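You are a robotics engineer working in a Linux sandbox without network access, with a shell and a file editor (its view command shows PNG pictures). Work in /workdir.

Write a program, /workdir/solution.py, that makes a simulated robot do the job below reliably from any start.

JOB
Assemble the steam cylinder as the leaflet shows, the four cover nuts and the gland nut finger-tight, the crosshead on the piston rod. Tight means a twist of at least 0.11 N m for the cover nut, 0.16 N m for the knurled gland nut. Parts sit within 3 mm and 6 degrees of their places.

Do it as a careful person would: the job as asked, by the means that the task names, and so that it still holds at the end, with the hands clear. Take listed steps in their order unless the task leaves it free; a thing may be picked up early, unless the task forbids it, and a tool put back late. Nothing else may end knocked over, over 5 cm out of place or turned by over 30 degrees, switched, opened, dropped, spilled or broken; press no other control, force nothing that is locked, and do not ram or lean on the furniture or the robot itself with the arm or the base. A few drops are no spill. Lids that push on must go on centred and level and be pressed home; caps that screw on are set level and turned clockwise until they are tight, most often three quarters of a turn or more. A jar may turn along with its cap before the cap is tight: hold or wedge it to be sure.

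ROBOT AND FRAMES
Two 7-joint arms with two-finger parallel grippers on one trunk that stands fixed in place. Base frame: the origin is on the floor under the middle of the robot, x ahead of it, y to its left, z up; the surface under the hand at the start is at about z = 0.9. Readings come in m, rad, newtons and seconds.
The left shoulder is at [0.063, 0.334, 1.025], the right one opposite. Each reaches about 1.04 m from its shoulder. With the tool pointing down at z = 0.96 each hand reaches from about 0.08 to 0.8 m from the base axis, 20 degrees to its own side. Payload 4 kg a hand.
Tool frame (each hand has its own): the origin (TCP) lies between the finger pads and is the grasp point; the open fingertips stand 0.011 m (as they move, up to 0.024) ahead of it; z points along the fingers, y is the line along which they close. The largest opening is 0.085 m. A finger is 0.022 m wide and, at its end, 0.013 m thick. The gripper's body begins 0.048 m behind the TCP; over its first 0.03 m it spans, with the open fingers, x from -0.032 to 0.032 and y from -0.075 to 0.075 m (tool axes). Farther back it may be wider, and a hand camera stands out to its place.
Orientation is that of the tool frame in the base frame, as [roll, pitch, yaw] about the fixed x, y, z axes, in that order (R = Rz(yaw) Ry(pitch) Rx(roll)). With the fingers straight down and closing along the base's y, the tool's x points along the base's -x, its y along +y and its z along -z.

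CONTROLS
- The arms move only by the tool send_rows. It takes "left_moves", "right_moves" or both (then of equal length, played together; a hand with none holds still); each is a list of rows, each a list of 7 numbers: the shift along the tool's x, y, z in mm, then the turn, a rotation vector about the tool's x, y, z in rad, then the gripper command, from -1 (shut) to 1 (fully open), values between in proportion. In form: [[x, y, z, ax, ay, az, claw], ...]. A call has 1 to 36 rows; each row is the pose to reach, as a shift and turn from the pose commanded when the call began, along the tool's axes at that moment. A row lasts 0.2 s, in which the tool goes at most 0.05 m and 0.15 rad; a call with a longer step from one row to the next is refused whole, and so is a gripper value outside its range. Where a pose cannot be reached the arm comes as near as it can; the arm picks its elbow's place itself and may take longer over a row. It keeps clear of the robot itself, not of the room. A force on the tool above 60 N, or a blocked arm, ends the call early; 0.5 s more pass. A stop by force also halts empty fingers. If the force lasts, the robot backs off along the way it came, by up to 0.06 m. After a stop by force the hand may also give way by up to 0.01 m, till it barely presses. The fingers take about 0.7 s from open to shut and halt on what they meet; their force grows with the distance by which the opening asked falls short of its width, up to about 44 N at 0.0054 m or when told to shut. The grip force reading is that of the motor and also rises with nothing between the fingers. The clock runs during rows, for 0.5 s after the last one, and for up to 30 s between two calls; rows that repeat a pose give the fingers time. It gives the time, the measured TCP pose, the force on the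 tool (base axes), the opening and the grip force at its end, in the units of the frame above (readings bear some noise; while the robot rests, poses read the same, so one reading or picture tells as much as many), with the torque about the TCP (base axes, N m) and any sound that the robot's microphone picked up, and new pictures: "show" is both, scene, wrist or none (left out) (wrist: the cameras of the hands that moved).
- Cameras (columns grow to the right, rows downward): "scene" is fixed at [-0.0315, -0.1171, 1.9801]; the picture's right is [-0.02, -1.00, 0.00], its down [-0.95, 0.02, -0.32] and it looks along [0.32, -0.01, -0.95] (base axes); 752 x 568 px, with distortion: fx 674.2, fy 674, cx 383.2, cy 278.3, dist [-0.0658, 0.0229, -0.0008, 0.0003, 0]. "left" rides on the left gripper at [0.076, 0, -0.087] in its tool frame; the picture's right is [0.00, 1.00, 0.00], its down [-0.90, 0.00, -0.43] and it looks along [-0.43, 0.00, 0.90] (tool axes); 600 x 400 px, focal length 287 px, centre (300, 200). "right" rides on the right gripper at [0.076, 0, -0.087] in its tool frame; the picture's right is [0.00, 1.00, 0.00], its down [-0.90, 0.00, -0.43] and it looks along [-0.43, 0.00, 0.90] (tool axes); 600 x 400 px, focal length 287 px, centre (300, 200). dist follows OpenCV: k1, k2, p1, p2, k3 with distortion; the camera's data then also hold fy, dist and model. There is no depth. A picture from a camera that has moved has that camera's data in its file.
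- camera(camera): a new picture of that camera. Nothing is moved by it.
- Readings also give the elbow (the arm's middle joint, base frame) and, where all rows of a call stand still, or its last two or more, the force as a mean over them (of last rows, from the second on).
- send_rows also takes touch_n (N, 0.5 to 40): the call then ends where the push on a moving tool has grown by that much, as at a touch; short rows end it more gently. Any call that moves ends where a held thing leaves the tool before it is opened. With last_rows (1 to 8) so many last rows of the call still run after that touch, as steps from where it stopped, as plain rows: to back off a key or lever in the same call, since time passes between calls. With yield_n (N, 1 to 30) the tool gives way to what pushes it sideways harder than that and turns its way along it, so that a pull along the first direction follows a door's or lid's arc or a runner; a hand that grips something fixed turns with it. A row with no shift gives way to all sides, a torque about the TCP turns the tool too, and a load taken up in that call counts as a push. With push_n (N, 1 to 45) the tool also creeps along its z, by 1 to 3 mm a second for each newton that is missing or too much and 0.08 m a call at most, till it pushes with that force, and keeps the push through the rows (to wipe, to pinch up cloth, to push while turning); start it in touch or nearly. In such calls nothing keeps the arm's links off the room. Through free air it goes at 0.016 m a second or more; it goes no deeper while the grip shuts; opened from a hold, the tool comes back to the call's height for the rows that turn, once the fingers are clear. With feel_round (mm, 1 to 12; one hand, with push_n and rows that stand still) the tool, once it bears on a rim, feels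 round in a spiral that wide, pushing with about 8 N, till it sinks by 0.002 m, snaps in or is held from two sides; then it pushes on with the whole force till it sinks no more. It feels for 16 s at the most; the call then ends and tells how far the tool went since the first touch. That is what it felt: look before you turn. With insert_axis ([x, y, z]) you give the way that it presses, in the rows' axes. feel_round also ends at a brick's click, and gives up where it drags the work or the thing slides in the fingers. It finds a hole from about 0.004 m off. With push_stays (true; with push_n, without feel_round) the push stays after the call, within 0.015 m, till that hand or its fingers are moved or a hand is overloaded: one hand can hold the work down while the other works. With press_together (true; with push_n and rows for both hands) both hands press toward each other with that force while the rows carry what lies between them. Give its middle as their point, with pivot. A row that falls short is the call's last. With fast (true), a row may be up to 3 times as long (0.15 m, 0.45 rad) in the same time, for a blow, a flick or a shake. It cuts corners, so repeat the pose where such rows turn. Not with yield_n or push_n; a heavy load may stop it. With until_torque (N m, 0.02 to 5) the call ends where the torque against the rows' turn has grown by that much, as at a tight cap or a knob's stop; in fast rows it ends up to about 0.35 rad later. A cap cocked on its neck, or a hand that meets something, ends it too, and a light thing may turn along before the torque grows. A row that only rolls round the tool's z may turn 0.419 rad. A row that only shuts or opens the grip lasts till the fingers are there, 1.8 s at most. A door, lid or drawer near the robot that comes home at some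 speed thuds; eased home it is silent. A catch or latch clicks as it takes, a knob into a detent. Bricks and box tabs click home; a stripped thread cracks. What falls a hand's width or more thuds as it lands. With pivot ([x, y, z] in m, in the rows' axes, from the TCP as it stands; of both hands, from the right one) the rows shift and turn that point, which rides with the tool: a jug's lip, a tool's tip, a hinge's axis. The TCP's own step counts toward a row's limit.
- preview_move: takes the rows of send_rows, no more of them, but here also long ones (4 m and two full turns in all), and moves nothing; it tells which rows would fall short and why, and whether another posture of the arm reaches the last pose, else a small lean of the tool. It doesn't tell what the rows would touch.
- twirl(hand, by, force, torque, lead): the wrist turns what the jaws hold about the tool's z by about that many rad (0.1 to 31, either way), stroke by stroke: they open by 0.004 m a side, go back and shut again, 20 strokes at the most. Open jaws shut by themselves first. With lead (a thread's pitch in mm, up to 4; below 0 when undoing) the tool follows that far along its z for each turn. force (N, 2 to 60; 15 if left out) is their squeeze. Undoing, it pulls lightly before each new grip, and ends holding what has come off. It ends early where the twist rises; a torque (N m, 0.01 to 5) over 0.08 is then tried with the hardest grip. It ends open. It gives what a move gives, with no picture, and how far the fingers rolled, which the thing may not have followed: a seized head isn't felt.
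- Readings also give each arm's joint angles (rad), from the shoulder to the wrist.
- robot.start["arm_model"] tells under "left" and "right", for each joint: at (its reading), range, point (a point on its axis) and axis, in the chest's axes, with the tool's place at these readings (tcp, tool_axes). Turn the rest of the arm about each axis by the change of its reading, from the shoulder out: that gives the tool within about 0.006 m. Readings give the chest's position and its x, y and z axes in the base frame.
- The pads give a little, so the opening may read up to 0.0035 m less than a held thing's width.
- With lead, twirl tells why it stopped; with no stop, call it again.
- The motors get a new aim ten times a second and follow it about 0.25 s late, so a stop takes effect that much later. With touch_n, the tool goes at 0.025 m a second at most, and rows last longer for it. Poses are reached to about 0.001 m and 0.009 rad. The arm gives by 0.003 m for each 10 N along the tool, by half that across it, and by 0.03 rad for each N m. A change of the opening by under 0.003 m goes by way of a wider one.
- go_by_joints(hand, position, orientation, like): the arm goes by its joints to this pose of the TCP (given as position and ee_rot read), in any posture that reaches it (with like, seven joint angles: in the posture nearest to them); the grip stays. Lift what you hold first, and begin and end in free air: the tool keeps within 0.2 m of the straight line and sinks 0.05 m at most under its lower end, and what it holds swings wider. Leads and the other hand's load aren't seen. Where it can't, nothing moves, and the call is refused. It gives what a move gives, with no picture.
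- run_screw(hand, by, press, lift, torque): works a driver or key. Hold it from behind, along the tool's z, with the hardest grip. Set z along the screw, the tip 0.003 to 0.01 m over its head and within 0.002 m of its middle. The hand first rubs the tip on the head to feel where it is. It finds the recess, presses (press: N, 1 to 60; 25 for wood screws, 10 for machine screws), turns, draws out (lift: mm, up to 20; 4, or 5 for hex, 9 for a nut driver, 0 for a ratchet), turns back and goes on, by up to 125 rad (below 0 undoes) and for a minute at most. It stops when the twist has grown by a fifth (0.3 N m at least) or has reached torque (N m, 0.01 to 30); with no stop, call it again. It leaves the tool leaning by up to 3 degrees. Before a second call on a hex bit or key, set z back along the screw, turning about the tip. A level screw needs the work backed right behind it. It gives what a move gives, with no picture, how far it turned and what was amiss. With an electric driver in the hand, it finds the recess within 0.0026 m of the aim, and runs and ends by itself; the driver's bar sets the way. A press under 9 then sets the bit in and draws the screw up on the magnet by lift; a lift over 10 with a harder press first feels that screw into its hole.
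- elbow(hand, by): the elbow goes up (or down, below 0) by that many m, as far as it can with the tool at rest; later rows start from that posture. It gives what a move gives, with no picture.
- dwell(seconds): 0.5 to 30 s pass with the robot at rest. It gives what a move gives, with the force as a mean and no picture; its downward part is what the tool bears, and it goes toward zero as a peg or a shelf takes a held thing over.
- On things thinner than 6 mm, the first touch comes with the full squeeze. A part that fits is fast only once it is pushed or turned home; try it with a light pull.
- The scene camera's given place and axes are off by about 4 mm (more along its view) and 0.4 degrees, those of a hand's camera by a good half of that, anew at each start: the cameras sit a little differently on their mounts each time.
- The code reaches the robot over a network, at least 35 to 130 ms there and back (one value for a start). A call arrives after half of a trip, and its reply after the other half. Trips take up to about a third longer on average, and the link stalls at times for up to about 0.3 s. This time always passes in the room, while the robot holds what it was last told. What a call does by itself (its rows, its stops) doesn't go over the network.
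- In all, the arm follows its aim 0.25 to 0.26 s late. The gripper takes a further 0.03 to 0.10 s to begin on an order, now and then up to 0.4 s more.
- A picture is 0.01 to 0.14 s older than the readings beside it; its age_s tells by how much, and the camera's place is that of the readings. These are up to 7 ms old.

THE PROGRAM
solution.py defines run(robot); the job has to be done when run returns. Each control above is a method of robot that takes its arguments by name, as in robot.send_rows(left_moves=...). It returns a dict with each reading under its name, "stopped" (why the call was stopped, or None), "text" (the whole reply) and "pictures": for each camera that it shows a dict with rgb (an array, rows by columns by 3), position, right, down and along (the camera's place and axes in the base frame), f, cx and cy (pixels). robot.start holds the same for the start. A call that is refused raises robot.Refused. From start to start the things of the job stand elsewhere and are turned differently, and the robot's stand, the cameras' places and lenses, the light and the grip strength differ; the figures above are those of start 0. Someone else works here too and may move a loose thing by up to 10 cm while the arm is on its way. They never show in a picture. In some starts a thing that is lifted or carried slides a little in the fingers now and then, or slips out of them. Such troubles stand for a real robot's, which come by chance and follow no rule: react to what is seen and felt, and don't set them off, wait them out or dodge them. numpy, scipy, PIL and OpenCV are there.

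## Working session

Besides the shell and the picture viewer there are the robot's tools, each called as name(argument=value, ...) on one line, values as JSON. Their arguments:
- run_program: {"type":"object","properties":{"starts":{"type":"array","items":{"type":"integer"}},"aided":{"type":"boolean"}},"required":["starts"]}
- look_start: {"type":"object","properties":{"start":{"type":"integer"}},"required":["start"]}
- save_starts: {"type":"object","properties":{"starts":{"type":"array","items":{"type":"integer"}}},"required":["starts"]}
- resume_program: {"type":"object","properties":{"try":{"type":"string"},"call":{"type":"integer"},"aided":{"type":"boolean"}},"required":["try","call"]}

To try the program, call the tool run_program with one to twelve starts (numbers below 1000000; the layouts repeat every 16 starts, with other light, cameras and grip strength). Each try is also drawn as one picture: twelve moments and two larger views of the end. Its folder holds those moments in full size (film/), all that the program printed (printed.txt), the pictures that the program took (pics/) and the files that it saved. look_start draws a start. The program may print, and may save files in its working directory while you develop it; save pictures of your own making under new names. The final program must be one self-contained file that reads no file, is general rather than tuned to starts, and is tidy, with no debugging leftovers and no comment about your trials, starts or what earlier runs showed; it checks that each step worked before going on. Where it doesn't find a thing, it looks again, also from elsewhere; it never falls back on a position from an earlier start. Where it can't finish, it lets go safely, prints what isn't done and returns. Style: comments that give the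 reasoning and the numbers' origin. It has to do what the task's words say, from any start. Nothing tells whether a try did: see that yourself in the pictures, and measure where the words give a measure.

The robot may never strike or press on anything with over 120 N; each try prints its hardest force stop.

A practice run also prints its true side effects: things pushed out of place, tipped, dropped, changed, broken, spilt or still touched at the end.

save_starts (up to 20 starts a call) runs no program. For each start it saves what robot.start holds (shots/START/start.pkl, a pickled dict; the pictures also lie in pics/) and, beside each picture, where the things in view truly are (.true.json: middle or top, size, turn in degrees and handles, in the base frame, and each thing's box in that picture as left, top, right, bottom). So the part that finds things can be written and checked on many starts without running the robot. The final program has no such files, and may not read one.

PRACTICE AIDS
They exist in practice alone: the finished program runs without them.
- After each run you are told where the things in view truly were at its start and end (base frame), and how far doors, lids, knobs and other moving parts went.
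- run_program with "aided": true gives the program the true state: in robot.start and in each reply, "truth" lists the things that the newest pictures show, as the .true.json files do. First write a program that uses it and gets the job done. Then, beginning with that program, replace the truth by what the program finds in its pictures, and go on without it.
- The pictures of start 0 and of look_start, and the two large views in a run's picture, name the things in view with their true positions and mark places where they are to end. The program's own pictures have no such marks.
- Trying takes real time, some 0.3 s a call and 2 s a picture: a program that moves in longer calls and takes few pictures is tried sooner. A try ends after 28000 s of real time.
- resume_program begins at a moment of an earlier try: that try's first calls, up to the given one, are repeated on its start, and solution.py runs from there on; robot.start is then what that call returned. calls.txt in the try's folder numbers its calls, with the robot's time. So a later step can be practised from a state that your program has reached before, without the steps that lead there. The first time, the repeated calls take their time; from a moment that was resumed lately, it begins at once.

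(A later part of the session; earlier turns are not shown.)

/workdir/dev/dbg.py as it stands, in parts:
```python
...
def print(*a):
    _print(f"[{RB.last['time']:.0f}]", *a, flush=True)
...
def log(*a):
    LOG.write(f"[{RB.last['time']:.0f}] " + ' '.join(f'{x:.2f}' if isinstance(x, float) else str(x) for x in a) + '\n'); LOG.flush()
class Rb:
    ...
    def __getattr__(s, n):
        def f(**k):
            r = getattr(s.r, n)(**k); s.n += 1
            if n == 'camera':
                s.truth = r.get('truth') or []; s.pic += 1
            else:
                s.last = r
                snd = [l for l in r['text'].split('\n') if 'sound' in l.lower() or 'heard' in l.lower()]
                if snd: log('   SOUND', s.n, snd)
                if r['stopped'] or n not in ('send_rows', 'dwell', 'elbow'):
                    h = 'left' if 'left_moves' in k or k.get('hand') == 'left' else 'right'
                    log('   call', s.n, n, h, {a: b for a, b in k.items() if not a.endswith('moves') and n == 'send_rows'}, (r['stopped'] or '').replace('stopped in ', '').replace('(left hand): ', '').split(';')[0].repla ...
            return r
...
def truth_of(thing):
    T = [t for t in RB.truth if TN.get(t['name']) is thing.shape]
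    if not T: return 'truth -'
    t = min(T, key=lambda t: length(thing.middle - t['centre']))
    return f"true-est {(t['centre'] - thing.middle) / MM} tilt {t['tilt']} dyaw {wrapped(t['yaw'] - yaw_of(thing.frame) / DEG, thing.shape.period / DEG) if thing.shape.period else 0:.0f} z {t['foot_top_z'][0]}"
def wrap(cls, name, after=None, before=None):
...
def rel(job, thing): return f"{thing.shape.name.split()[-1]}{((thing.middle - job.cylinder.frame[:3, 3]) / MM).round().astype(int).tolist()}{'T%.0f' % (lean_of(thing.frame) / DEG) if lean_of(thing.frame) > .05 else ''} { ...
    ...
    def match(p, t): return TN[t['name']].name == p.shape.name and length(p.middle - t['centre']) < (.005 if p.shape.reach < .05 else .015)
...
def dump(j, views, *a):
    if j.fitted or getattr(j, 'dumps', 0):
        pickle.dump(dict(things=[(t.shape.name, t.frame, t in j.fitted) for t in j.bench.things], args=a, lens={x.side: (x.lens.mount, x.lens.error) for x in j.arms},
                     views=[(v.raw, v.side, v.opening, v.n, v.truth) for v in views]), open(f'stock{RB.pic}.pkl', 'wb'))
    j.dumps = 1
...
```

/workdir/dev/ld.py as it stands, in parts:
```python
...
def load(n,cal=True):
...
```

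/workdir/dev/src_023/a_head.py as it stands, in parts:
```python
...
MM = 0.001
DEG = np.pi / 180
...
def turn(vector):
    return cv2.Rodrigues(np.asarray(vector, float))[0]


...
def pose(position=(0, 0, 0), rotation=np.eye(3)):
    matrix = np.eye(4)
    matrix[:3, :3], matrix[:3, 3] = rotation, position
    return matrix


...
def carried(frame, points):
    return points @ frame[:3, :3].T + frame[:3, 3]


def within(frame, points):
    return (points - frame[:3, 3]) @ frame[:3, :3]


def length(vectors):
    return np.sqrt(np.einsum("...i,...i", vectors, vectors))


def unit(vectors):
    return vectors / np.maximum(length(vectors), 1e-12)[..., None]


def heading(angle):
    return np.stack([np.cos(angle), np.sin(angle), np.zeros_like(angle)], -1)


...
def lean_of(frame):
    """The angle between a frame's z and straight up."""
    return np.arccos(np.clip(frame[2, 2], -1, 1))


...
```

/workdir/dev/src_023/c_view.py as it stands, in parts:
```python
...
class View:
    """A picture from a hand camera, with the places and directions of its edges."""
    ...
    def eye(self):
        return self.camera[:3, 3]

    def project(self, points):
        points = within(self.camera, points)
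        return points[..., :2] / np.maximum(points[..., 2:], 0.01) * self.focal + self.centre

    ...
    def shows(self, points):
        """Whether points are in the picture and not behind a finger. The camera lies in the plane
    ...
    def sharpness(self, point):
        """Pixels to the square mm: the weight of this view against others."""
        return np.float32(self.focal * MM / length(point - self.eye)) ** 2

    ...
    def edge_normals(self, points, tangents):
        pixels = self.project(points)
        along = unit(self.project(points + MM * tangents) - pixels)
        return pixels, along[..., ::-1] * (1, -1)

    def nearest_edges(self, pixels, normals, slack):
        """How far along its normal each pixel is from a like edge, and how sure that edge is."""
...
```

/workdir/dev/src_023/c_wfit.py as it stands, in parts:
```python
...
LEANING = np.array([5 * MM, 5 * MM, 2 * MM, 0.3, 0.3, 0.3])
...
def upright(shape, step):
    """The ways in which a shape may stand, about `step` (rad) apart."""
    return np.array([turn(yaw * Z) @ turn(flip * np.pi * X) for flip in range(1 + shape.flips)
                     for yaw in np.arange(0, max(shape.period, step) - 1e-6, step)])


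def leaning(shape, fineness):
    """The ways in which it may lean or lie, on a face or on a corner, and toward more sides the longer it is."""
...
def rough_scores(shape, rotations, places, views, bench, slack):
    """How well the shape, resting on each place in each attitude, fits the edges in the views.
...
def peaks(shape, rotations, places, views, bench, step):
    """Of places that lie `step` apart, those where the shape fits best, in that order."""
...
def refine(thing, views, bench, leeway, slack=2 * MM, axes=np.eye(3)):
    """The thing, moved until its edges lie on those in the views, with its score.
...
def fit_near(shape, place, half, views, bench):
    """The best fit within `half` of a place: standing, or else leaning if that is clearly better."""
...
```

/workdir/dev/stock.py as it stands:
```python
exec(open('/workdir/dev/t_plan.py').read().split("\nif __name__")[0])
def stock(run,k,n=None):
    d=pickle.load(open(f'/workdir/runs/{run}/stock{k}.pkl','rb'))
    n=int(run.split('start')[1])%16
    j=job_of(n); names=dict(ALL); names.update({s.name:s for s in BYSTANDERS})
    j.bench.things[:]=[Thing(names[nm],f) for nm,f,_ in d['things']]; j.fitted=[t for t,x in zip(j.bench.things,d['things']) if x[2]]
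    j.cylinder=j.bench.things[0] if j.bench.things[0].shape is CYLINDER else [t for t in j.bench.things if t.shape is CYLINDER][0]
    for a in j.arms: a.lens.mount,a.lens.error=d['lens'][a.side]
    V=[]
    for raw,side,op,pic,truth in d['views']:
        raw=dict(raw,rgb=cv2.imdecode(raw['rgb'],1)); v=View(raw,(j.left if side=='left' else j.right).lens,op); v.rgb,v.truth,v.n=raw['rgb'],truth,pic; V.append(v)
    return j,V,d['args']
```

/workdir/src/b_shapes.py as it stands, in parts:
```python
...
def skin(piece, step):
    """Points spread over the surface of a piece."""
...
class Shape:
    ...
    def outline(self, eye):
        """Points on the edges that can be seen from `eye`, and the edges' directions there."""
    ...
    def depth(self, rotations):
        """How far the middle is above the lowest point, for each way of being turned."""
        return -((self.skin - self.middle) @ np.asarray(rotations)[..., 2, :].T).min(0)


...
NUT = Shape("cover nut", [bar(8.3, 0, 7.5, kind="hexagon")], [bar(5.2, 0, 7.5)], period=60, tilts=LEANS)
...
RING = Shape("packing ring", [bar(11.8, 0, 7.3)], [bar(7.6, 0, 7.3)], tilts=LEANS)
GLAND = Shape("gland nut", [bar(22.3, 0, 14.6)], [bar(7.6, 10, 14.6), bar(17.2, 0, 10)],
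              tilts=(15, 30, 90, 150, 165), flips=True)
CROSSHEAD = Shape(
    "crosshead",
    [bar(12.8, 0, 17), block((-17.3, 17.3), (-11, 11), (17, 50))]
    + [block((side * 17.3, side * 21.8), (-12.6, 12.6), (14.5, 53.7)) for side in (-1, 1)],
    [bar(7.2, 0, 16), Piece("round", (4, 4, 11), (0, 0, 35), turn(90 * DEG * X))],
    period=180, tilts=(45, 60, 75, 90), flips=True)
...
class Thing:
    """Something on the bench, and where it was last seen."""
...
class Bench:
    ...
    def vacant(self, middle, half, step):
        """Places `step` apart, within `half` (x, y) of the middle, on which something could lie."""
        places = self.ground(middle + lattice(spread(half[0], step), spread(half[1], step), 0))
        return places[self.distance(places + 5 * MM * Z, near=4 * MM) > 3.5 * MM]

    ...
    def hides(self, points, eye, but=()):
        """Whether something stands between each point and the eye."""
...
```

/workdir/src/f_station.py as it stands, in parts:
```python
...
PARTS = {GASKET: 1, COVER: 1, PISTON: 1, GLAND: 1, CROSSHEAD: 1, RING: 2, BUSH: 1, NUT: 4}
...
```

run_program(starts=[13,2,11,9], aided=true)

```text
start 13: the program ran to its end; ended at 4122 s after 1803 calls; force stops 0; side effects: none; picture: runs/026_start13/film.png
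truly, at the start (base frame, m): piston with rod middle [0.544, 0.007, 0.972], turned 99.0 degrees; copper gasket middle [0.311, 0.21, 0.915], turned -90.0 degrees; back cover middle [0.52, 0.341, 0.922], turned -129.0 degrees; neck bush middle [0.525, 0.103, 0.904], turned 15.0 degrees; packing ring middle [0.294, 0.079, 0.904], turned 85.0 degrees; packing ring middle [0.267, -0.033, 0.904], turned -32.0 degrees; crosshead middle [0.312, -0.447, 0.927], turned 14.0 degrees; cover nut middle [0.468, -0.051, 0.909], turned -70.0 degrees; cover nut middle [0.309, -0.236, 0.912], turned 14.0 degrees; cover nut middle [0.313, -0.323, 0.912], turned 91.0 degrees; knurled gland nut middle [0.318, -0.378, 0.908], turned 6.0 degrees; cylinder leaflet middle [0.502, -0.33, 1.033], turned -90.0 degrees; job card middle [0.686, 0.03, 0.9], turned -84.0 degrees; ink pad middle [0.686, -0.14, 0.908], turned -90.0 degrees; ear defenders middle [0.846, 0.01, 1.318], turned 90.0 degrees; steel parts dish middle [0.726, 0.2, 0.921], turned -90.0 degrees
truly, at the end (base frame, m): copper gasket middle [0.406, 0.031, 1.001], turned -90.0 degrees; back cover middle [0.406, 0.031, 1.02], turned 180.0 degrees; packing ring middle [0.418, 0.235, 0.904], turned 124.0 degrees; packing ring middle [0.375, -0.187, 0.904], turned -49.0 degrees; crosshead middle [0.243, 0.185, 0.913], turned 137.0 degrees; cover nut middle [0.453, 0.048, 1.021], turned 48.0 degrees; cover nut middle [0.309, -0.236, 0.912], turned 14.0 degrees; cover nut middle [0.313, -0.323, 0.912], turned 91.0 degrees; knurled gland nut middle [0.388, 0.072, 1.028], turned -105.0 degrees; chip brush middle [0.386, -0.71, 0.908], turned 5.0 degrees; cylinder leaflet middle [0.502, -0.33, 1.033], turned -90.0 degrees
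truly, parts that move: vice jaw slides from 0 (shut) to 80 (open) mm: 0 at the start, 0 to 0 on the way, 0 at the end; vice screw bar turns from 0 (shut) to 200 (open) degrees: 0 at the start, 0 to 0 on the way, 0 at the end; second fitting bench drawer slides from 0 (shut) to 445 (open) mm: 0 at the start, 0 to 0 on the way, 0 at the end
cover nut has slipped out of the fingers
[940] RECOVERED nut 94
[960] trying again: the cover nut has slipped out of the fingers
[1012] RECOVERED nut 71
[1031] trying again: the neck bush has slipped out of the fingers
[1071] RECOVERED bush 59
[1092] trying again: the cover nut has slipped out of the fingers
[1163] trying again: the cover nut lies where the fingers cannot get at it
[1387] trying again: the cover nut lies where the fingers cannot get at it
[1622] trying again: the cover nut lies where the fingers cannot get at it
[1713] trying again: the cover nut lies where the fingers cannot get at it
[1825] RECOVERED nut 754
[1844] trying again: the packing ring has slipped out of the fingers
[1905] trying again: the fingers shut to 0 mm on the packing ring
[1972] RECOVERED ring 147
[1972] trying again: the cover nut lies where the fingers cannot get at it
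[2355] trying again: the cover nut would not come to lie where it can be taken
[2565] trying again: the cover nut lies where the fingers cannot get at it
[2642] trying again: the cover nut lies where the fingers cannot get at it
[2758] trying again: the cover nut lies where the fingers cannot get at it
[3144] trying again: the cover nut would not come to lie where it can be taken
[3258] trying again: the cover nut lies where the fingers cannot get at it
[3338] trying again: the cover nut lies where the fingers cannot get at it
[3338] FAILED nut the cover nut lies where the fingers cannot get at it pic 348
[3421] trying again: the gland nut has slipped out of the fingers
[3439] looking over the whole bench for a gland nut
[3505] looking over the whole bench for a gland nut
[3597] looking over the whole bench for a gland nut
[3690] FAILED gland no gland nut is to be seen pic 396
[3728] trying again: the cover nut has slipped out of the fingers
[3777] RECOVERED nut 87
[3850] trying again: the crosshead has slipped out of the fingers
[3891] trying again: the hand met something on its way to the crosshead
[3927] trying again: the hand met something on its way to the crosshead
[3963] trying again: the hand met something on its way to the crosshead
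[4001] trying again: the hand met something on its way to the crosshead
[4039] trying again: the hand met something on its way to the crosshead
[4077] trying again: the hand met something on its way to the crosshead
[4116] trying again: the hand met something on its way to the crosshead
[4116] FAILED cross the hand met something on its way to the crosshead pic 447

start 2: the program ran to its end; ended at 1662 s after 828 calls; force stops 0; side effects: cy crosshead is still touched; picture: runs/026_start2/film.png
truly, at the start (base frame, m): piston with rod middle [0.489, 0.339, 0.972], turned -61.0 degrees; copper gasket middle [0.261, 0.41, 0.915], turned -90.0 degrees; back cover middle [0.472, 0.594, 0.922], turned -6.0 degrees; packing ring middle [0.209, 0.218, 0.904], turned 24.0 degrees; packing ring middle [0.321, -0.151, 0.904], turned 133.0 degrees; crosshead middle [0.338, 0.048, 0.926], turned -1.0 degrees; cover nut middle [0.207, 0.138, 0.904], turned 96.0 degrees; cover nut middle [0.264, -0.083, 0.912], turned 154.0 degrees; cover nut middle [0.369, 0.149, 0.909], turned -84.0 degrees; cylinder leaflet middle [0.456, -0.132, 1.033], turned -91.0 degrees; rubber stamp middle [0.636, -0.07, 0.939], turned -90.0 degrees; ink pad middle [0.636, 0.06, 0.908], turned -90.0 degrees; pipe wrench middle [0.803, -0.07, 1.241], turned -161.0 degrees; steel parts dish middle [0.676, 0.4, 0.921], turned -90.0 degrees; job card middle [0.636, 0.23, 0.9], turned -84.0 degrees; second fitting bench drawer middle [0.368, -0.073, 0.777], slid to 0.0 (shut 0.0, open 0.445)
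truly, at the end (base frame, m): piston with rod middle [0.356, 0.23, 0.995], turned -89.0 degrees; copper gasket middle [0.355, 0.231, 1.001], turned -90.0 degrees; back cover middle [0.355, 0.231, 1.02], turned -90.0 degrees; neck bush middle [0.442, 0.428, 0.904], turned -13.0 degrees; crosshead middle [-0.011, 0.033, 0.773], turned -143.0 degrees; cover nut middle [0.363, 0.366, 0.904], turned -75.0 degrees; cover nut middle [0.204, -0.274, 0.904], turned 114.0 degrees; knurled gland nut middle [0.27, 0.541, 0.908], turned 26.0 degrees; vice jaw middle [0.161, 0.67, 0.97], slid to 0.0 (shut 0.0, open 0.08); vice screw bar middle [0.086, 0.67, 0.946], turned to 0.0 degrees (shut 0.0, open 200.0); chip brush middle [0.336, -0.51, 0.908], turned 5.0 degrees; safety goggles middle [0.286, -0.77, 0.937], turned -80.0 degrees; bench grinder wheels middle [0.536, -0.77, 1.025], turned to 0.0 degrees (shut 0.0, open 180.0)
truly, parts that move: second fitting bench drawer slides from 0 (shut) to 445 (open) mm: 0 at the start, 0 to 0 on the way, 0 at the end; vice jaw slides from 0 (shut) to 80 (open) mm: 0 at the start, 0 to 0 on the way, 0 at the end; bench grinder wheels turns from 0 (shut) to 180 (open) degrees: 0 at the start, 0 to 0 on the way, 0 at the end; vice screw bar turns from 0 (shut) to 200 (open) degrees: 0 at the start, 0 to 0 on the way, 0 at the end; bench lamp switch slides from 0 (shut) to 2 (open) mm: -0 at the start, -0 to -0 on the way, -0 at the end
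[199] done xcross
[236] done gasket
[276] done piston
[316] done room
[364] done cover
[392] trying again: the cover nut has slipped out of the fingers
[467] RECOVERED nut 102
[489] trying again: the packing ring has slipped out of the fingers
[555] RECOVERED ring 88
[584] trying again: the cover nut has slipped out of the fingers
[636] trying again: the cover nut is not where it was
[700] RECOVERED nut 145
[733] trying again: the gland nut has slipped out of the fingers
[777] RECOVERED gland 78
[777] trying again: the cover nut lies where the fingers cannot get at it
[822] trying again: the cover nut has slipped out of the fingers
[888] RECOVERED nut 111
[912] trying again: the neck bush has slipped out of the fingers
[961] RECOVERED bush 73
[986] trying again: the cover nut has slipped out of the fingers
[1034] RECOVERED nut 73
[1060] trying again: the crosshead has slipped out of the fingers
[1081] looking over the whole bench for a crosshead
[1160] looking over the whole bench for a crosshead
[1254] looking over the whole bench for a crosshead
[1373] FAILED cross no crosshead is to be seen pic 173
[1425] trying again: the cover nut has slipped out of the fingers
[1507] RECOVERED nut 135
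[1531] trying again: the packing ring has slipped out of the fingers
[1576] RECOVERED ring 68
[1603] trying again: the gland nut has slipped out of the fingers
[1654] RECOVERED gland 78

start 11: the program ran to its end; ended at 2486 s after 1215 calls; force stops 0; side effects: cy gland is still touched; picture: runs/026_start11/film.png
truly, at the start (base frame, m): piston with rod middle [0.537, 0.268, 0.972], turned 158.0 degrees; copper gasket middle [0.257, 0.41, 0.915], turned -88.0 degrees; back cover middle [0.414, 0.459, 0.922], turned -166.0 degrees; neck bush middle [0.388, 0.159, 0.914], turned -105.0 degrees; packing ring middle [0.247, 0.284, 0.904], turned 134.0 degrees; packing ring middle [0.464, 0.291, 0.904], turned -169.0 degrees; crosshead middle [0.251, -0.179, 0.927], turned -82.0 degrees; cover nut middle [0.434, 0.111, 0.904], turned -131.0 degrees; cover nut middle [0.229, -0.13, 0.909], turned -9.0 degrees; cover nut middle [0.445, 0.167, 0.904], turned -101.0 degrees; cover nut middle [0.223, 0.151, 0.904], turned 53.0 degrees; knurled gland nut middle [0.232, -0.299, 0.908], turned -150.0 degrees; cylinder leaflet middle [0.452, -0.13, 1.033], turned -90.0 degrees; rubber stamp middle [0.636, -0.07, 0.939], turned -90.0 degrees; ink pad middle [0.636, 0.06, 0.908], turned -90.0 degrees; vice jaw middle [0.161, 0.67, 0.97], slid to 0.0 (shut 0.0, open 0.08)
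truly, at the end (base frame, m): piston with rod middle [0.356, 0.23, 0.994], turned 150.0 degrees; copper gasket middle [0.356, 0.231, 1.001], turned 180.0 degrees; back cover middle [0.356, 0.231, 1.02], turned 180.0 degrees; neck bush middle [0.385, 0.432, 0.904], turned 164.0 degrees; packing ring middle [0.585, 0.448, 0.904], turned 80.0 degrees; packing ring middle [0.525, 0.442, 0.904], turned -112.0 degrees; crosshead middle [0.548, 0.462, 0.93], turned -53.0 degrees; cover nut middle [0.438, 0.461, 0.904], turned 141.0 degrees; cover nut middle [0.229, -0.13, 0.909], turned -9.0 degrees; cover nut middle [0.52, 0.331, 0.904], turned -75.0 degrees; cover nut middle [0.393, 0.365, 0.904], turned -75.0 degrees; chip brush middle [0.336, -0.51, 0.908], turned 5.0 degrees; safety goggles middle [0.286, -0.77, 0.937], turned -80.0 degrees; bench grinder wheels middle [0.536, -0.77, 1.025], turned to 0.0 degrees (shut 0.0, open 180.0)
truly, parts that move: vice jaw slides from 0 (shut) to 80 (open) mm: 0 at the start, 0 to 0 on the way, 0 at the end; bench grinder wheels turns from 0 (shut) to 180 (open) degrees: 0 at the start, 0 to 0 on the way, 0 at the end; vice screw bar turns from 0 (shut) to 200 (open) degrees: 0 at the start, 0 to 0 on the way, 0 at the end; bench lamp switch slides from 0 (shut) to 2 (open) mm: -0 at the start, -0 to -0 on the way, -0 at the end
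[179] done gasket
[233] done piston
[252] trying again: the cover nut is not where it was
[468] trying again: the fingers shut to 0 mm on the neck bush
[567] done room
[614] done cover
[635] trying again: the cover nut has slipped out of the fingers
[677] RECOVERED nut 63
[701] trying again: the packing ring has slipped out of the fingers
[767] RECOVERED ring 90
[788] trying again: the cover nut has slipped out of the fingers
[864] RECOVERED nut 97
[894] trying again: the neck bush has slipped out of the fingers
[937] RECOVERED bush 72
[958] trying again: the cover nut has slipped out of the fingers
[1036] RECOVERED nut 100
[1103] trying again: the gland nut has slipped out of the fingers
[1139] trying again: the gland nut is not where it was
[1177] trying again: the gland nut is not where it was
[1234] looking over the whole bench for a gland nut
[1315] looking over the whole bench for a gland nut
[1408] looking over the whole bench for a gland nut
[1528] FAILED gland no gland nut is to be seen pic 189
[1579] trying again: the cover nut has slipped out of the fingers
[1685] RECOVERED nut 157
[1704] trying again: the packing ring has slipped out of the fingers
[1750] RECOVERED ring 66
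[1779] trying again: the crosshead has slipped out of the fingers
[1837] trying again: the crosshead is not where it was
[1856] looking over the whole bench for a crosshead
[1932] looking over the whole bench for a crosshead
[2027] looking over the whole bench for a crosshead
[2156] FAILED cross no crosshead is to be seen pic 269
[2211] trying again: the cover nut has slipped out of the fingers
[2276] RECOVERED nut 120
[2296] trying again: the cover nut has slipped out of the fingers
[2479] RECOVERED nut 203

start 9: the program ran to its end; ended at 2409 s after 1164 calls; force stops 0; side effects: cy crosshead is still touched; picture: runs/026_start9/film.png
truly, at the start (base frame, m): piston with rod middle [0.502, 0.422, 0.972], turned -122.0 degrees; copper gasket middle [0.356, 0.407, 0.915], turned -89.0 degrees; back cover middle [0.585, 0.571, 0.922], turned 110.0 degrees; neck bush middle [0.345, 0.206, 0.904], turned -48.0 degrees; packing ring middle [0.412, 0.074, 0.912], turned 50.0 degrees; packing ring middle [0.58, 0.18, 0.904], turned 5.0 degrees; crosshead middle [0.338, 0.146, 0.927], turned 162.0 degrees; cover nut middle [0.447, 0.302, 0.914], turned -157.0 degrees; cover nut middle [0.421, -0.004, 0.908], turned 42.0 degrees; cover nut middle [0.475, 0.117, 0.904], turned 64.0 degrees; cover nut middle [0.422, -0.079, 0.904], turned 174.0 degrees; knurled gland nut middle [0.338, -0.188, 0.908], turned -73.0 degrees; cylinder leaflet middle [0.552, -0.13, 1.033], turned -90.0 degrees; vice jaw middle [0.261, 0.67, 0.97], slid to 0.0 (shut 0.0, open 0.08); ink pad middle [0.736, 0.06, 0.908], turned -90.0 degrees; rubber stamp middle [0.736, -0.07, 0.939], turned -90.0 degrees
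truly, at the end (base frame, m): copper gasket middle [0.456, 0.23, 1.001], turned 180.0 degrees; back cover middle [0.456, 0.23, 1.02], turned 90.0 degrees; neck bush middle [0.443, 0.507, 0.904], turned -80.0 degrees; packing ring middle [0.649, 0.328, 0.904], turned 81.0 degrees; packing ring middle [0.533, 0.374, 0.904], turned -8.0 degrees; crosshead middle [0.123, 0.285, 0.753], turned 158.0 degrees; cover nut middle [0.291, 0.354, 0.904], turned -9.0 degrees; cover nut middle [0.578, 0.33, 0.904], turned -75.0 degrees; knurled gland nut middle [0.454, 0.22, 1.056], turned -137.0 degrees; vice jaw middle [0.261, 0.67, 0.97], slid to 0.0 (shut 0.0, open 0.08); vice screw bar middle [0.186, 0.67, 0.946], turned to 0.0 degrees (shut 0.0, open 200.0); safety goggles middle [0.386, -0.77, 0.937], turned -80.0 degrees; chip brush middle [0.436, -0.51, 0.908], turned 5.0 degrees
truly, parts that move: vice jaw slides from 0 (shut) to 80 (open) mm: 0 at the start, 0 to 0 on the way, 0 at the end; left fitting bench drawer slides from 0 (shut) to 445 (open) mm: 0 at the start, 0 to 0 on the way, 0 at the end; second fitting bench drawer slides from 0 (shut) to 445 (open) mm: 0 at the start, 0 to 0 on the way, 0 at the end; vice screw bar turns from 0 (shut) to 200 (open) degrees: 0 at the start, 0 to 0 on the way, 0 at the end
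[174] done gasket
[216] done piston
[305] done room
[315] trying again: the hand met something on its way to the back cover
[388] done cover
[415] trying again: the packing ring has slipped out of the fingers
[491] RECOVERED ring 103
[510] trying again: the cover nut has slipped out of the fingers
[588] RECOVERED nut 97
[607] trying again: the cover nut has slipped out of the fingers
[629] trying again: the cover nut lies where the fingers cannot get at it
[656] trying again: the cover nut lies where the fingers cannot get at it
[685] trying again: the cover nut lies where the fingers cannot get at it
[865] trying again: the cover nut has slipped out of the fingers
[916] RECOVERED nut 328
[947] trying again: the gland nut has slipped out of the fingers
[1018] RECOVERED gland 102
[1040] trying again: the neck bush has slipped out of the fingers
[1107] RECOVERED bush 89
[1107] trying again: the cover nut lies where the fingers cannot get at it
[1131] trying again: the cover nut lies where the fingers cannot get at it
[1157] trying again: the cover nut lies where the fingers cannot get at it
[1184] trying again: the cover nut lies where the fingers cannot get at it
[1216] trying again: the cover nut lies where the fingers cannot get at it
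[1243] trying again: the cover nut lies where the fingers cannot get at it
[1294] trying again: the cover nut has slipped out of the fingers
[1419] RECOVERED nut 312
[1447] trying again: the crosshead has slipped out of the fingers
[1471] looking over the whole bench for a crosshead
[1547] looking over the whole bench for a crosshead
[1645] looking over the whole bench for a crosshead
[1747] FAILED cross no crosshead is to be seen pic 219
[1796] trying again: the cover nut has slipped out of the fingers
[1844] RECOVERED nut 97
[1862] trying again: the packing ring has slipped out of the fingers
[1908] RECOVERED ring 63
[1928] trying again: the cover nut has slipped out of the fingers
[1971] RECOVERED nut 63
[1996] trying again: the gland nut has slipped out of the fingers
[2020] trying again: the gland nut is not where it was
[2040] looking over the whole bench for a gland nut
[2111] looking over the whole bench for a gland nut
[2207] looking over the whole bench for a gland nut
[2309] FAILED gland no gland nut is to be seen pic 300
[2366] trying again: the cover nut has slipped out of the fingers
[2404] RECOVERED nut 95
```

```bash
cd /workdir; cat > dev/lg.py <<'E'
import sys,re
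# usage: lg.py run t0 t1 [width]
run,t0,t1=sys.argv[1],float(sys.argv[2]),float(sys.argv[3]); w=int(sys.argv[4]) if len(sys.argv)>4 else 200
for l in open(f'/workdir/runs/{run}/log.txt'):
    m=re.match(r'\[(\d+)\] +(\w+)',l)
    if not m or not t0<=int(m[1])<=t1: continue
    if m[2] in('slide','measure','seated','grip','took','stroke','tight') and len(sys.argv)<6: continue
    if m[2]=='sight' and len(sys.argv)<6: continue
    l=l.replace(" missing []","").replace(" UNSEEN []","").replace(" GHOST []","").replace('np.float64','').replace('send_rows ','').replace('cover nut','nut').replace('packing ring','ring')
    l=re.sub(r' cpu [\d.]+','',l); l=re.sub(r'(\d\.\d\d)\d+',r'\1',l); l=re.sub(r' +',' ',l)
    if m[2]=='call' and ('go_by' in l or "'touch_n': (" in l) and len(sys.argv)<6: continue
    print(l.rstrip()[:w])
E
python3 dev/lg.py 026_start13 200 800 170; echo; python3 dev/lg.py 026_start13 1080 1500 170
```

```text
[210] drag nut[62, -81, 9]T44 0.74 left z [ 51.8 33.3 -78.8] x [ 13.7 -94.2 -30.8] way [-18.2 -23.9 0. ]
[216] call 100 left {'touch_n': 3} row 6 TOUCH F [-0.1 -1.9 1.4] at [459.3 -50. 942.1]
[242] stock 31 nut[71, -93, 4] 0.79
[242] take nut[71, -93, 4] 0.79 left cost 3.02 lean 0.00
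[271] set down nut[72, 130, 4] 1.00
[288] drag nut[35, 67, 14] 0.79 left z [-47.4 -60.2 -64.3] x [ 87.9 -28.3 -38.3] way [ 9.4 28.5 0. ]
[297] call 136 left {'touch_n': 3} row 6 TOUCH F [-0.8 -1.3 1.5] at [443.4 109.9 943.1]
[322] stock 38 nut[70, 132, 4] 0.71 nut[70, -10, 8]T83 0.60 UNSEEN [('nut', [10, 59, 201], 37), ('nut', [42, 41, 200], 37), ('nut', [60, 74, 201], 37), ('nut', [28, 92, 2
[334] drag nut[70, -10, 8]T83 0.60 left z [-40.7 -46.2 -78.8] x [ 82.6 18.2 -53.3] way [29.7 4.5 0. ]
[343] call 156 left {'touch_n': 3} row 5 TOUCH F [-0.2 0.2 0.4] at [480.2 25.2 942.7]
[369] stock 42 nut[83, -9, 4] 0.52 UNSEEN [('nut', [81, -10, 9], 42)] GHOST ['nut[83, -9, 4] 0.52']
[391] drag nut[83, -9, 4] 0.52 left z [-40. -46.8 -78.8] x [ 82.4 19.3 -53.3] way [26.1 14.7 0. ]
[396] call 173 left {'touch_n': 3} row 4 TOUCH F [0.7 0.3 1. ] at [495.3 26.5 939.5]
[420] stock 46 nut[83, -9, 8]T35 0.60
[420] take nut[83, -9, 8]T35 0.60 left cost 14.09 lean 20.35
[457] set down nut[182, 100, 4] 1.00
[457] take cover[114, 310, 22] 0.76 left cost 0.02 lean 0.02
[502] take nut[70, 132, 4] 0.71 left cost 0.08 lean 0.00
[521] SOUND 240 ['heard: thud']
[524] DROPPED nut [-22. -62. 0.] 147.23 pic 57 call 243
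[524] TROUBLE the nut has slipped out of the fingers pic 57 call 243
[545] stock 61 nut[182, 100, 4] 1.00 nut[-18, -87, 4] 0.79
[545] take nut[-18, -87, 4] 0.79 left cost 14.52 lean 15.00
[579] set down nut[37, 130, 4] 1.00
[579] take nut[37, 130, 4] 1.00 left cost 0.07 lean 0.00
[599] set down nut[37, 130, 4] 1.00
[599] take nut[37, 130, 4] 1.00 left cost 0.00 lean 0.00
[607] call 287 left {'touch_n': 4} row 8 TOUCH F [ 0.4 -0.3 0.5] at [444.3 160.7 923.8]
[617] SOUND 293 ['heard: thud']
[620] DROPPED nut [-86. -54. 0.] 142.05 pic 69 call 296
[620] TROUBLE the nut has slipped out of the fingers pic 69 call 296
[641] stock 73 nut[-86, -53, 4] 0.79
[641] take nut[-86, -53, 4] 0.79 left cost 15.66 lean 15.00
[660] call 312 left {'touch_n': 4} row 6 TOUCH F [ 0.2 1.1 -0.7] at [306.6 -25.6 931.1]
[660] TROUBLE the fingers could not get round the nut pic 75 call 312
[681] stock 79 ring[-99, -19, 4] 0.87
[700] drag nut[-86, -54, 4] 0.78 left z [ 37. 49.2 -78.8] x [ 45.6 -83.5 -30.8] way [-29.2 -6.8 0. ]
[708] call 329 left {'touch_n': 3} row 7 TOUCH F [0.6 0.1 0.6] at [311.8 -22.3 933.2]
[734] stock 83 nut[-114, -59, 4] 0.79 GHOST ['ring[-99, -19, 4] 0.88', 'ring[-112, 49, 4] 0.87', 'nut[-114, -59, 4] 0.79']
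[734] take nut[-114, -59, 4] 0.79 left cost 0.60 lean 0.00
[765] set down nut[7, 135, 4] 1.00
[765] take ring[-99, -19, 4] 0.88 left cost 9.10 lean 7.50
[790] set down ring[77, 135, 4] 1.00
[790] take ring[-112, 49, 4] 0.87 left cost 0.07 lean 0.00

[1092] DROPPED nut [39. 27. 0.] 156.94 pic 133 call 548
[1092] TROUBLE the nut has slipped out of the fingers pic 133 call 548
[1114] stock 137 bush[82, 205, 4] 1.00 nut[54, 24, 16]T94 0.58 UNSEEN [('nut', [46, 17, 121], 90)] GHOST ['nut[54, 24, 16]T94 0.58']
[1128] drag nut[54, 24, 16]T94 0.58 left z [-48.4 -59.4 -64.3] x [ 73.9 11.5 -66.3] way [25.8 15.4 0. ]
[1134] call 565 left {'touch_n': 3} row 8 TOUCH F [0.1 0.3 0.3] at [465.9 59.4 947.6]
[1163] stock 141 nut[26, 51, 17]T83 0.53 UNSEEN [('nut', [46, 17, 121], 90)] GHOST ['nut[26, 51, 17]T83 0.53']
[1163] TROUBLE the nut lies where the fingers cannot get at it pic 141 call 579
[1188] stock 145 nut[71, 5, 9]T93 0.52 UNSEEN [('nut', [46, 17, 121], 90)] GHOST ['nut[71, 5, 9]T93 0.52']
[1209] drag nut[71, 5, 9]T93 0.52 left z [-45. -42. -78.8] x [-84. -10.1 53.3] way [30. 1.6 0. ]
[1219] call 599 left {'touch_n': 3} row 8 TOUCH F [ 0.2 -0.7 0.5] at [480.2 38.2 942.9]
[1239] stock 149 nut[70, 4, 7]T89 0.56 UNSEEN [('nut', [46, 17, 121], 90)] GHOST ['nut[70, 4, 7]T89 0.56']
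[1258] drag nut[70, 4, 7]T89 0.56 left z [-46.4 -61. -64.3] x [-73.5 -14. 66.3] way [29.3 6.6 0. ]
[1267] call 620 left {'touch_n': 3} row 6 TOUCH F [ 0.2 -0.2 0.5] at [483.4 42.1 939.6]
[1290] stock 153 nut[71, 1, 7]T90 0.59 UNSEEN [('nut', [46, 17, 121], 90)] GHOST ['nut[71, 1, 7]T90 0.59']
[1309] drag nut[71, 1, 7]T90 0.59 left z [-39.8 -65.4 -64.3] x [-71.7 -21.6 66.3] way [28.4 9.6 0. ]
[1318] call 641 left {'touch_n': 3} row 6 TOUCH F [-0.1 -0.6 0.4] at [483.6 40.1 939.1]
[1340] stock 157 nut[70, 6, 4]T91 0.59 UNSEEN [('nut', [46, 17, 121], 90)] GHOST ['nut[70, 6, 4]T91 0.59']
[1351] drag nut[70, 6, 4]T91 0.59 left z [-53.7 -54.7 -64.3] x [ 74.7 4.7 -66.3] way [29.9 2.9 0. ]
[1360] call 661 left {'touch_n': 3} row 6 TOUCH F [-0.2 -0.2 0.6] at [484.9 44.2 937.9]
[1387] stock 161 nut[70, -7, 4]T89 0.61 UNSEEN [('nut', [46, 17, 121], 90)] GHOST ['nut[70, -7, 4]T89 0.61']
[1387] TROUBLE the nut lies where the fingers cannot get at it pic 161 call 674
[1413] stock 165 nut[71, 3, 7]T90 0.60 UNSEEN [('nut', [46, 17, 121], 90)] GHOST ['nut[71, 3, 7]T90 0.60']
[1424] drag nut[71, 3, 7]T90 0.60 left z [-52.5 -55.8 -64.3] x [ 74.6 6.3 -66.3] way [26.8 13.5 0. ]
[1433] call 691 left {'touch_n': 3} row 7 TOUCH F [0.3 0.1 0.8] at [483.7 39.8 939.6]
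[1458] stock 169 nut[54, 24, 20]T86 0.51 UNSEEN [('nut', [46, 17, 121], 90)] GHOST ['nut[54, 24, 20]T86 0.51']
[1469] drag nut[54, 24, 20]T86 0.51 left z [-58.8 -49.1 -64.3] x [ 74.8 -2.7 -66.3] way [23. 19.2 0. ]
[1479] call 710 left {'touch_n': 3} row 9 TOUCH F [ 1. 0.7 -0.6] at [466.4 57.6 949.7]
```

```bash
cd /workdir; python3 dev/lg.py 026_start13 1700 1980 150; echo ...; python3 dev/lg.py 026_start13 3400 3445 200;  echo ...; python3 dev/lg.py 026_start13 3840 3930 200; echo; echo == 11; python3 dev/lg.py 026_start11 233 570 150
```

```text
[1713] stock 189 nut[-71, -3, 7]T89 0.64 UNSEEN [('nut', [46, 17, 121], 90)] GHOST ['nut[-71, -3, 7]T89 0.64']
[1713] TROUBLE the nut lies where the fingers cannot get at it pic 189 call 788
[1740] stock 193 nut[-80, -119, 5]T68 0.53 UNSEEN [('nut', [46, 17, 121], 90)] GHOST ['nut[-80, -119, 5]T68 0.53']
[1760] drag nut[-80, -119, 5]T68 0.53 left z [ 72.5 -24.7 -64.3] x [ 36.5 -65.3 66.3] way [-15.5 25.7 0. ]
[1767] call 803 left {'touch_n': 3} row 12 TOUCH F [-0.1 0.5 0.5] at [327.3 -87.4 931.5]
[1796] stock 197 missing ['nut'] UNSEEN [('nut', [46, 17, 121], 90)]
[1796] take nut[182, 100, 4] 0.76 left cost 0.08 lean 0.00
[1825] set down nut[182, 100, 4] 1.00
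[1825] take ring[76, 136, 4] 0.88 left cost 0.00 lean 0.00
[1841] SOUND 843 ['heard: thud']
[1844] DROPPED ring [-19. -69. 0.] 200.91 pic 203 call 846
[1844] TROUBLE the ring has slipped out of the fingers pic 203 call 846
[1867] stock 207 ring[-31, -203, 4]T14 0.77 nut[-72, 28, 8]T93 0.66 UNSEEN [('nut', [46, 17, 121], 90)] GHOST ['nut[-72, 28, 8]T93 0.66']
[1867] take ring[-31, -203, 4]T14 0.77 left cost 12.59 lean 11.08
[1903] TROUBLE the fingers shut to 0 mm on the ring pic 209 call 867
[1942] stock 213 ring[-32, -217, 4] 0.85 UNSEEN [('nut', [46, 17, 121], 90)]
[1942] take ring[11, 207, 4] 0.89 left cost 0.00 lean 0.00
[1972] set down ring[12, 205, 4] 1.00
[1972] TROUBLE the nut lies where the fingers cannot get at it pic 216 call 899
...
[3421] DROPPED gland nut [-21. 43. 0.] 192.60 pic 353 call 1489
[3421] TROUBLE the gland nut has slipped out of the fingers pic 353 call 1489
[3439] stock 357 missing ['gland nut'] UNSEEN [('nut', [46, 17, 121], 90), ('knurled gland nut', [-19, 41, 128], 20)]
...
[3847] SOUND 1681 ['heard: thud']
[3850] DROPPED crosshead [-44. 32. 0.] 201.27 pic 411 call 1684
[3850] TROUBLE the crosshead has slipped out of the fingers pic 411 call 1684
[3874] stock 415 crosshead[-152, 167, 12]T93 0.57 nut[7, 136, 4] 0.71 UNSEEN [('crosshead', [-162, 155, 13], 90), ('nut', [46, 17, 121], 90), ('knurled gland nut', [-19, 41, 128], 20)]
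[3874] take crosshead[-152, 167, 12]T93 0.57 left cost 17.33 lean 48.01
[3885] take crosshead[-151, 168, 12]T100 0.49 left cost 15.08 lean 47.06
[3890] call 1701 left {'touch_n': 6} row 10 TOUCH F [1.7 0.7 0.6] at [248.3 190.6 949.9]
[3890] TROUBLE the hand met something on its way to the crosshead pic 417 call 1701
[3914] stock 421 crosshead[-162, 157, 12]T89 0.74 UNSEEN [('nut', [46, 17, 121], 90), ('knurled gland nut', [-19, 41, 128], 20)]
[3914] take crosshead[-162, 157, 12]T89 0.74 left cost 14.74 lean 43.95
[3926] call 1715 left {'touch_n': 6} row 10 TOUCH F [-0.8 -0.7 1.1] at [249.6 193.1 950.1]
[3926] TROUBLE the hand met something on its way to the crosshead pic 422 call 1715

== 11
[233] take nut[78, -119, 4] 0.69 left cost 13.82 lean 15.00
[251] TROUBLE the nut is not where it was pic 31 call 117
[277] stock 35 nut[128, -118, 4] 0.71
[277] take nut[89, -63, 4] 0.77 left cost 8.18 lean 0.00
[307] set down nut[162, 100, 4] 1.00
[326] drag bush[32, -70, 14] 0.84 left z [ 46.4 61. -64.3] x [-49.5 78. 38.3] way [ 1.4 -30. 0. ]
[334] call 156 left {'touch_n': 3} row 4 TOUCH F [ 0.3 -0.5 1.3] at [374. 151.5 944.2]
[353] stock 42 nut[162, 100, 4] 1.00 bush[40, -89, 4] 0.82
[370] drag bush[40, -89, 4] 0.82 left z [-58.1 -20.4 -78.8] x [ 65.9 -68.6 -30.8] way [ 28.1 -10.6 0. ]
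[379] call 175 left {'touch_n': 3} row 7 TOUCH F [ 0.2 -0.7 0.1] at [399.5 147.9 932.8]
[402] stock 46 bush[66, -98, 4] 0.80
[415] drag bush[66, -98, 4] 0.80 left z [-48.3 -38.1 -78.8] x [-22.7 92.4 -30.8] way [30. -0.9 0. ]
[421] call 191 left {'touch_n': 3} row 8 TOUCH F [ 0.1 -0.6 -0.6] at [429.4 129.9 933.1]
[450] stock 50 bush[94, -102, 4] 0.80
[450] take bush[94, -102, 4] 0.80 left cost 8.13 lean 7.50
[463] call 211 left {'touch_n': 4} row 8 TOUCH F [ 0. 0.4 -1.3] at [452.4 132.3 928.1]
[466] TROUBLE the fingers shut to 0 mm on the neck bush pic 52 call 214
[491] stock 56 bush[84, -103, 4] 0.80 nut[132, -120, 4] 0.63
[504] drag bush[84, -103, 4] 0.80 left z [-52.3 -32.5 -78.8] x [ 84.4 -6.5 -53.3] way [29.4 6.2 0. ]
[512] call 234 left {'touch_n': 3} row 7 TOUCH F [0.5 0.6 0.4] at [443.9 129. 932.6]
[540] stock 60 bush[109, -98, 4] 0.77
[540] take bush[109, -98, 4] 0.77 left cost 9.12 lean 7.50
[567] set down bush[192, 160, 4] 1.00
[567] take cover[58, 229, 22] 0.69 left cost 0.01 lean 0.02
```

```bash
cd /workdir; python3 dev/lg.py 026_start11 1100 1240 200; echo ...; python3 dev/lg.py 026_start11 1775 1860 200; echo == 9;  python3 dev/lg.py 026_start9 300 340 200; echo ...; python3 dev/lg.py 026_start9 605 690 200; echo ...; python3 dev/lg.py 026_start9 1100 1135 200;echo ...; python3 dev/lg.py 026_start9 1990 2045 200; echo == 2; python3 dev/lg.py 026_start2 584 660 200;  python3 dev/lg.py 026_start2 775 805 200
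```

```text
[1100] SOUND 571 ['heard: thud']
[1103] DROPPED gland nut [-68. 23. 0.] 189.07 pic 131 call 574
[1103] TROUBLE the gland nut has slipped out of the fingers pic 131 call 574
[1121] stock 135 nut[12, -67, 22]T94 0.57 nut[3, 135, 4] 0.68 UNSEEN [('knurled gland nut', [-368, -210, -138], 90)] GHOST ['nut[12, -67, 22]T94 0.57']
[1121] take nut[12, -67, 22]T94 0.57 left cost 25.35 lean 18.81
[1139] TROUBLE the gland nut is not where it was pic 136 call 591
[1155] stock 140 nut[69, 33, 22]T87 0.54 UNSEEN [('knurled gland nut', [-368, -210, -138], 90)] GHOST ['nut[69, 33, 22]T87 0.54']
[1155] take nut[69, 33, 22]T87 0.54 left cost 33.21 lean 29.26
[1176] TROUBLE the gland nut is not where it was pic 142 call 605
[1191] stock 146 nut[67, 36, 21]T91 0.55 UNSEEN [('knurled gland nut', [-368, -210, -138], 90)] GHOST ['nut[67, 36, 21]T91 0.55']
[1202] drag nut[67, 36, 21]T91 0.55 left z [-43.9 -43.2 -78.8] x [ 83.7 12.2 -53.3] way [29.9 2.4 0. ]
[1234] stock 150 ring[127, 172, 4] 0.84 missing ['gland nut'] UNSEEN [('knurled gland nut', [-368, -210, -138], 90)]
...
[1775] SOUND 895 ['heard: thud']
[1779] DROPPED crosshead [11. 26. 0.] 186.02 pic 218 call 898
[1779] TROUBLE the crosshead has slipped out of the fingers pic 218 call 898
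[1798] stock 222 crosshead[101, 120, 21]T90 0.59 bush[-80, -120, 10]T71 0.50 missing ['ring', 'neck bush'] UNSEEN [('ring', [229, 218, 4], 180), ('ring', [178, 220, 4], 0), ('knurled gland nut', [-368
[1798] take crosshead[101, 120, 21]T90 0.59 left cost 12.89 lean 37.52
[1808] take crosshead[100, 119, 21]T90 0.68 left cost 12.74 lean 37.04
[1833] set down crosshead[197, 230, 27] 1.00
[1833] take crosshead[197, 230, 27] 1.00 left cost 0.14 lean 0.00
[1837] TROUBLE the crosshead is not where it was pic 226 call 925
[1856] stock 230 ring[169, 212, 4] 0.78 missing ['crosshead', 'ring', 'neck bush'] UNSEEN [('ring', [229, 218, 4], 180), ('crosshead', [192, 232, 30], 19), ('knurled gland nut', [-368, -210, -138], 90
== 9
[305] set down nut[72, 140, 4] 1.00
[305] take cover[129, 341, 22] 0.62 left cost 0.01 lean 0.01
[313] call 151 left {'touch_n': 6} row 12 TOUCH F [-0.5 -0.3 0.1] at [589.4 572.5 964.3]
[313] TROUBLE the hand met something on its way to the back cover pic 36 call 151
[336] stock 40 nut[122, 100, 4] 1.00 bush[7, 135, 4] 1.00 nut[72, 140, 4] 1.00
[336] take cover[129, 342, 22] 0.70 left cost 0.01 lean 0.01
...
[607] DROPPED nut [-19. -18. 0.] 183.30 pic 73 call 317
[607] TROUBLE the nut has slipped out of the fingers pic 73 call 317
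[629] stock 77 nut[-71, -9, 9]T92 0.63 UNSEEN [('nut', [-28, -19, 121], 90)] GHOST ['nut[-71, -9, 9]T92 0.63']
[629] TROUBLE the nut lies where the fingers cannot get at it pic 77 call 329
[656] stock 81 nut[-101, -88, 11]T83 0.58 UNSEEN [('nut', [-28, -19, 121], 90)] GHOST ['nut[-101, -88, 11]T83 0.58']
[656] TROUBLE the nut lies where the fingers cannot get at it pic 81 call 338
[685] stock 85 nut[-71, 13, 7]T97 0.60 UNSEEN [('nut', [-28, -19, 121], 90)] GHOST ['nut[-71, 13, 7]T97 0.60']
[685] TROUBLE the nut lies where the fingers cannot get at it pic 85 call 347
...
[1107] set down bush[-13, 275, 4] 1.00
[1107] TROUBLE the nut lies where the fingers cannot get at it pic 133 call 554
[1131] stock 137 bush[-13, 275, 4] 1.00 nut[-105, -96, 8]T77 0.58 UNSEEN [('nut', [-36, -233, 8], 28)] GHOST ['nut[-105, -96, 8]T77 0.58']
[1131] TROUBLE the nut lies where the fingers cannot get at it pic 137 call 563
...
[1996] DROPPED gland nut [ -3. -10. 0.] 197.26 pic 252 call 972
[1996] TROUBLE the gland nut has slipped out of the fingers pic 252 call 972
[2011] stock 256 nut[1, 68, 22]T89 0.62 nut[13, 134, 4] 0.59 UNSEEN [('crosshead', [-334, 56, -147], 90), ('knurled gland nut', [-3, -9, 156], 50)] GHOST ['nut[1, 68, 22]T89 0.62']
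[2011] take nut[1, 68, 22]T89 0.62 left cost 20.87 lean 23.12
[2020] TROUBLE the gland nut is not where it was pic 257 call 983
[2040] stock 261 missing ['gland nut'] UNSEEN [('crosshead', [-334, 56, -147], 90), ('knurled gland nut', [-3, -9, 156], 50)]
== 2
[584] DROPPED nut [-39. 80. 0.] 161.35 pic 68 call 302
[584] TROUBLE the nut has slipped out of the fingers pic 68 call 302
[598] stock 72 ring[95, 131, 4] 0.81 nut[-77, -11, 8]T85 0.62 UNSEEN [('nut', [-31, 231, 4], 180)] GHOST ['nut[-77, -11, 8]T85 0.62']
[598] take nut[-77, -11, 8]T85 0.62 right cost 32.50 lean 27.83
[634] TROUBLE the nut is not where it was pic 74 call 323
[777] set down nut[177, 100, 7] 1.00
[777] TROUBLE the nut lies where the fingers cannot get at it pic 91 call 395
[799] stock 95 nut[177, 100, 7] 1.00 nut[-33, 231, 4] 0.67
[799] take nut[13, 224, 4] 0.69 left cost 0.07 lean 0.00
```

```bash
cd /workdir; cat >> dev/stock.py <<'E'
import json
def survey_views(run,j):
    L=sorted([f for f in os.listdir(f'runs/{run}/pics') if f.endswith('.png') and not f.startswith('000')],key=lambda f:int(f.split('_')[0]))
    V=[]
    for f in L[2:15]:
        d=json.load(open(f'runs/{run}/pics/{f[:-4]}.json')); d=d.get('camera',d); d['rgb']=cv2.imread(f'runs/{run}/pics/{f}')[:,:,::-1].copy()
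        v=View(d,(j.left if 'left' in f else j.right).lens,.0853); v.rgb=d['rgb']; V.append(v)
    return V
def truths(V):
    return list({(t['name'],tuple(t['centre'])):t for v in V for t in v.truth if t['name'] in SH}.values())
def dumps(run): return sorted(int(f[5:-4]) for f in os.listdir('runs/'+run) if f.startswith('stock'))
E
ls runs/026_start2/pics | sed -n 7,10p; cat runs/026_start2/pics/$(ls runs/026_start2/pics | sed -n 7p) | cut -c1-500 | tr -d ' \n'; echo
cat > /tmp/feat.py <<'E'
exec(open('/workdir/dev/stock.py').read())
def feats(thing,views,bench):
    body=carried(thing.frame,thing.shape.skin[::7]); shares={v:v.shows(body).mean() for v in views}
    M=np.zeros((3,3));M0=np.zeros((3,3)); per=[]; w2=[]; tot=W=0
    for view in sorted(views,key=lambda v:-v.sharpness(thing.middle)*shares[v])[:6]:
        if shares[view]==0: continue
        p,t=thing.shape.outline(within(thing.frame,view.eye)); p=carried(thing.frame,p); t=t@thing.frame[:3,:3].T
        s=view.shows(p); s[s]=~bench.hides(p[s],view.eye,but=[thing])
        if s.mean()<=.15: continue
        p,t=p[s],t[s]; worth=view.sharpness(thing.middle)*s.mean()
        px,n=view.edge_normals(p,t); _,sure=view.nearest_edges(px,n,1)
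        pull=unit(((view.project(p+MM*np.eye(3)[:,None])-px)*n).sum(-1).T)
        M+=worth*(pull.T*sure)@pull/len(p); M0+=worth*pull.T@pull/len(p); per.append(sure.mean()); tot+=worth*sure.mean(); W+=worth
        a=(n.T*sure)@n; b=n.T@n+np.eye(2)*.01; w2.append(worth*np.linalg.eigvals(np.linalg.solve(b,a)).real.min())
    if not per: return [0,0,0,0,0]
    R=np.eye(3)*.02*W
    e3=np.linalg.eigvals(np.linalg.solve(M0+R,M+R*tot/W)).real.min()*W/(W+.15)
    return [tot/(W+.15),sum(w2)/(W+.15),e3,W,len(per)]
out=[]
for run in sys.argv[1:]:
    old=None; seenk=set()
    for k in dumps(run):
        j,V,args=stock(run,k); b=j.bench; T=truths(V)
        key=(tuple(np.round(args[0][:2]/.04)),tuple(sorted(tuple(np.round(np.array(t['centre'])/.01)) for t in T)))
        if len(V)>6 or key in seenk: continue
        seenk.add(key)
        if len(seenk)%2 and all(t['tilt'] in(0,180) for t in T): continue
        old=old or survey_views(run,j)
        for v in old: v.lens=j.left.lens if np.allclose(v.lens.mount,j.left.lens.mount) else j.right.lens
        b.things[:]=[t for t in b.things if t.shape not in PARTS or t in j.fitted]
        true=[]
        for t in T:
            c=np.array(t['centre']); sh=SH[t['name']]
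            if c[2]<.9 or any(length(f.middle-c)<.012 for f in j.fitted) : continue
            if t['tilt'] in (0,180) or sh.reach>.05: th=fit_near(sh,np.r_[c[:2],t['foot_top_z'][0]],.002,V,b)
            else:
                R=np.array([turn(heading(a*DEG)*t['tilt']*DEG)@turn((a+y)*DEG*Z) for a in range(0,360,10) for y in range(0,max(1,int(sh.period/DEG)),15)])
                ths=[refine(Thing(sh,pose(c-r@sh.middle,r)),V,b,LEANING) for r in R[np.argsort(-np.array([rough_scores(sh,r[None],(c-sh.depth(r)*Z)[None],V,b,1.2*MM)[0,0] for r in R]))[:4]]]
                th=max(ths,key=lambda x:x.score)
            if length(th.middle-c)>.005: th=Thing(sh,pose(c-sh.middle),0)
            true.append((th,t))
        b.things+=[th for th,_ in true]
        for th,t in true:
            if (np.abs(th.middle-args[0])[:2]<args[1]).all() and th.score>0: out.append(('T',run,k,rel(j,th),th.shape.name,lean_of(th.frame)/DEG,feats(th,V,b),feats(th,old,b)))
        for sh in (NUT,RING,GLAND,CROSSHEAD)[len(seenk)%2::2]:
            step=np.clip(sh.reach/6,2*MM,6*MM)
            for rot,st in ((upright(sh,30*DEG),step),(leaning(sh,1),1.7*step)):
                for pl in itertools.islice(peaks(sh,rot,b.vacant(args[0],args[1],st),V,b,st),3):
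                    th=fit_near(sh,pl,st,V,b)
                    if th.score>.42 and all(length(th.middle-x.middle)>.012 for x,_ in true): out.append(('G',run,k,rel(j,th),sh.name,lean_of(th.frame)/DEG,feats(th,V,b),feats(th,old,b)))
pickle.dump(out,open(f'/tmp/feat{sys.argv[1]}.pkl','wb'))
E
(timeout 560 python3 /tmp/feat.py 026_start13 > /tmp/f1.txt 2>&1 & timeout 560 python3 /tmp/feat.py 026_start9 026_start2 >/tmp/f2.txt 2>&1; wait); cat /tmp/f1.txt /tmp/f2.txt | tail; ls /tmp/feat*
```

```text
011_left.json
011_left.png
013_right.json
013_right.png
{"position":[0.1944,0.2389,1.3079],"right":[-0.1519,0.9883,-0.0038],"down":[0.8921,0.1387,0.4299],"along":[0.4255,0.0619,-0.9029],"f":286.9,"cx":300.0,"cy":200.0,"age_s":0.033}
/tmp/feat.py
/tmp/feat026_start13.pkl
/tmp/feat026_start9.pkl
```

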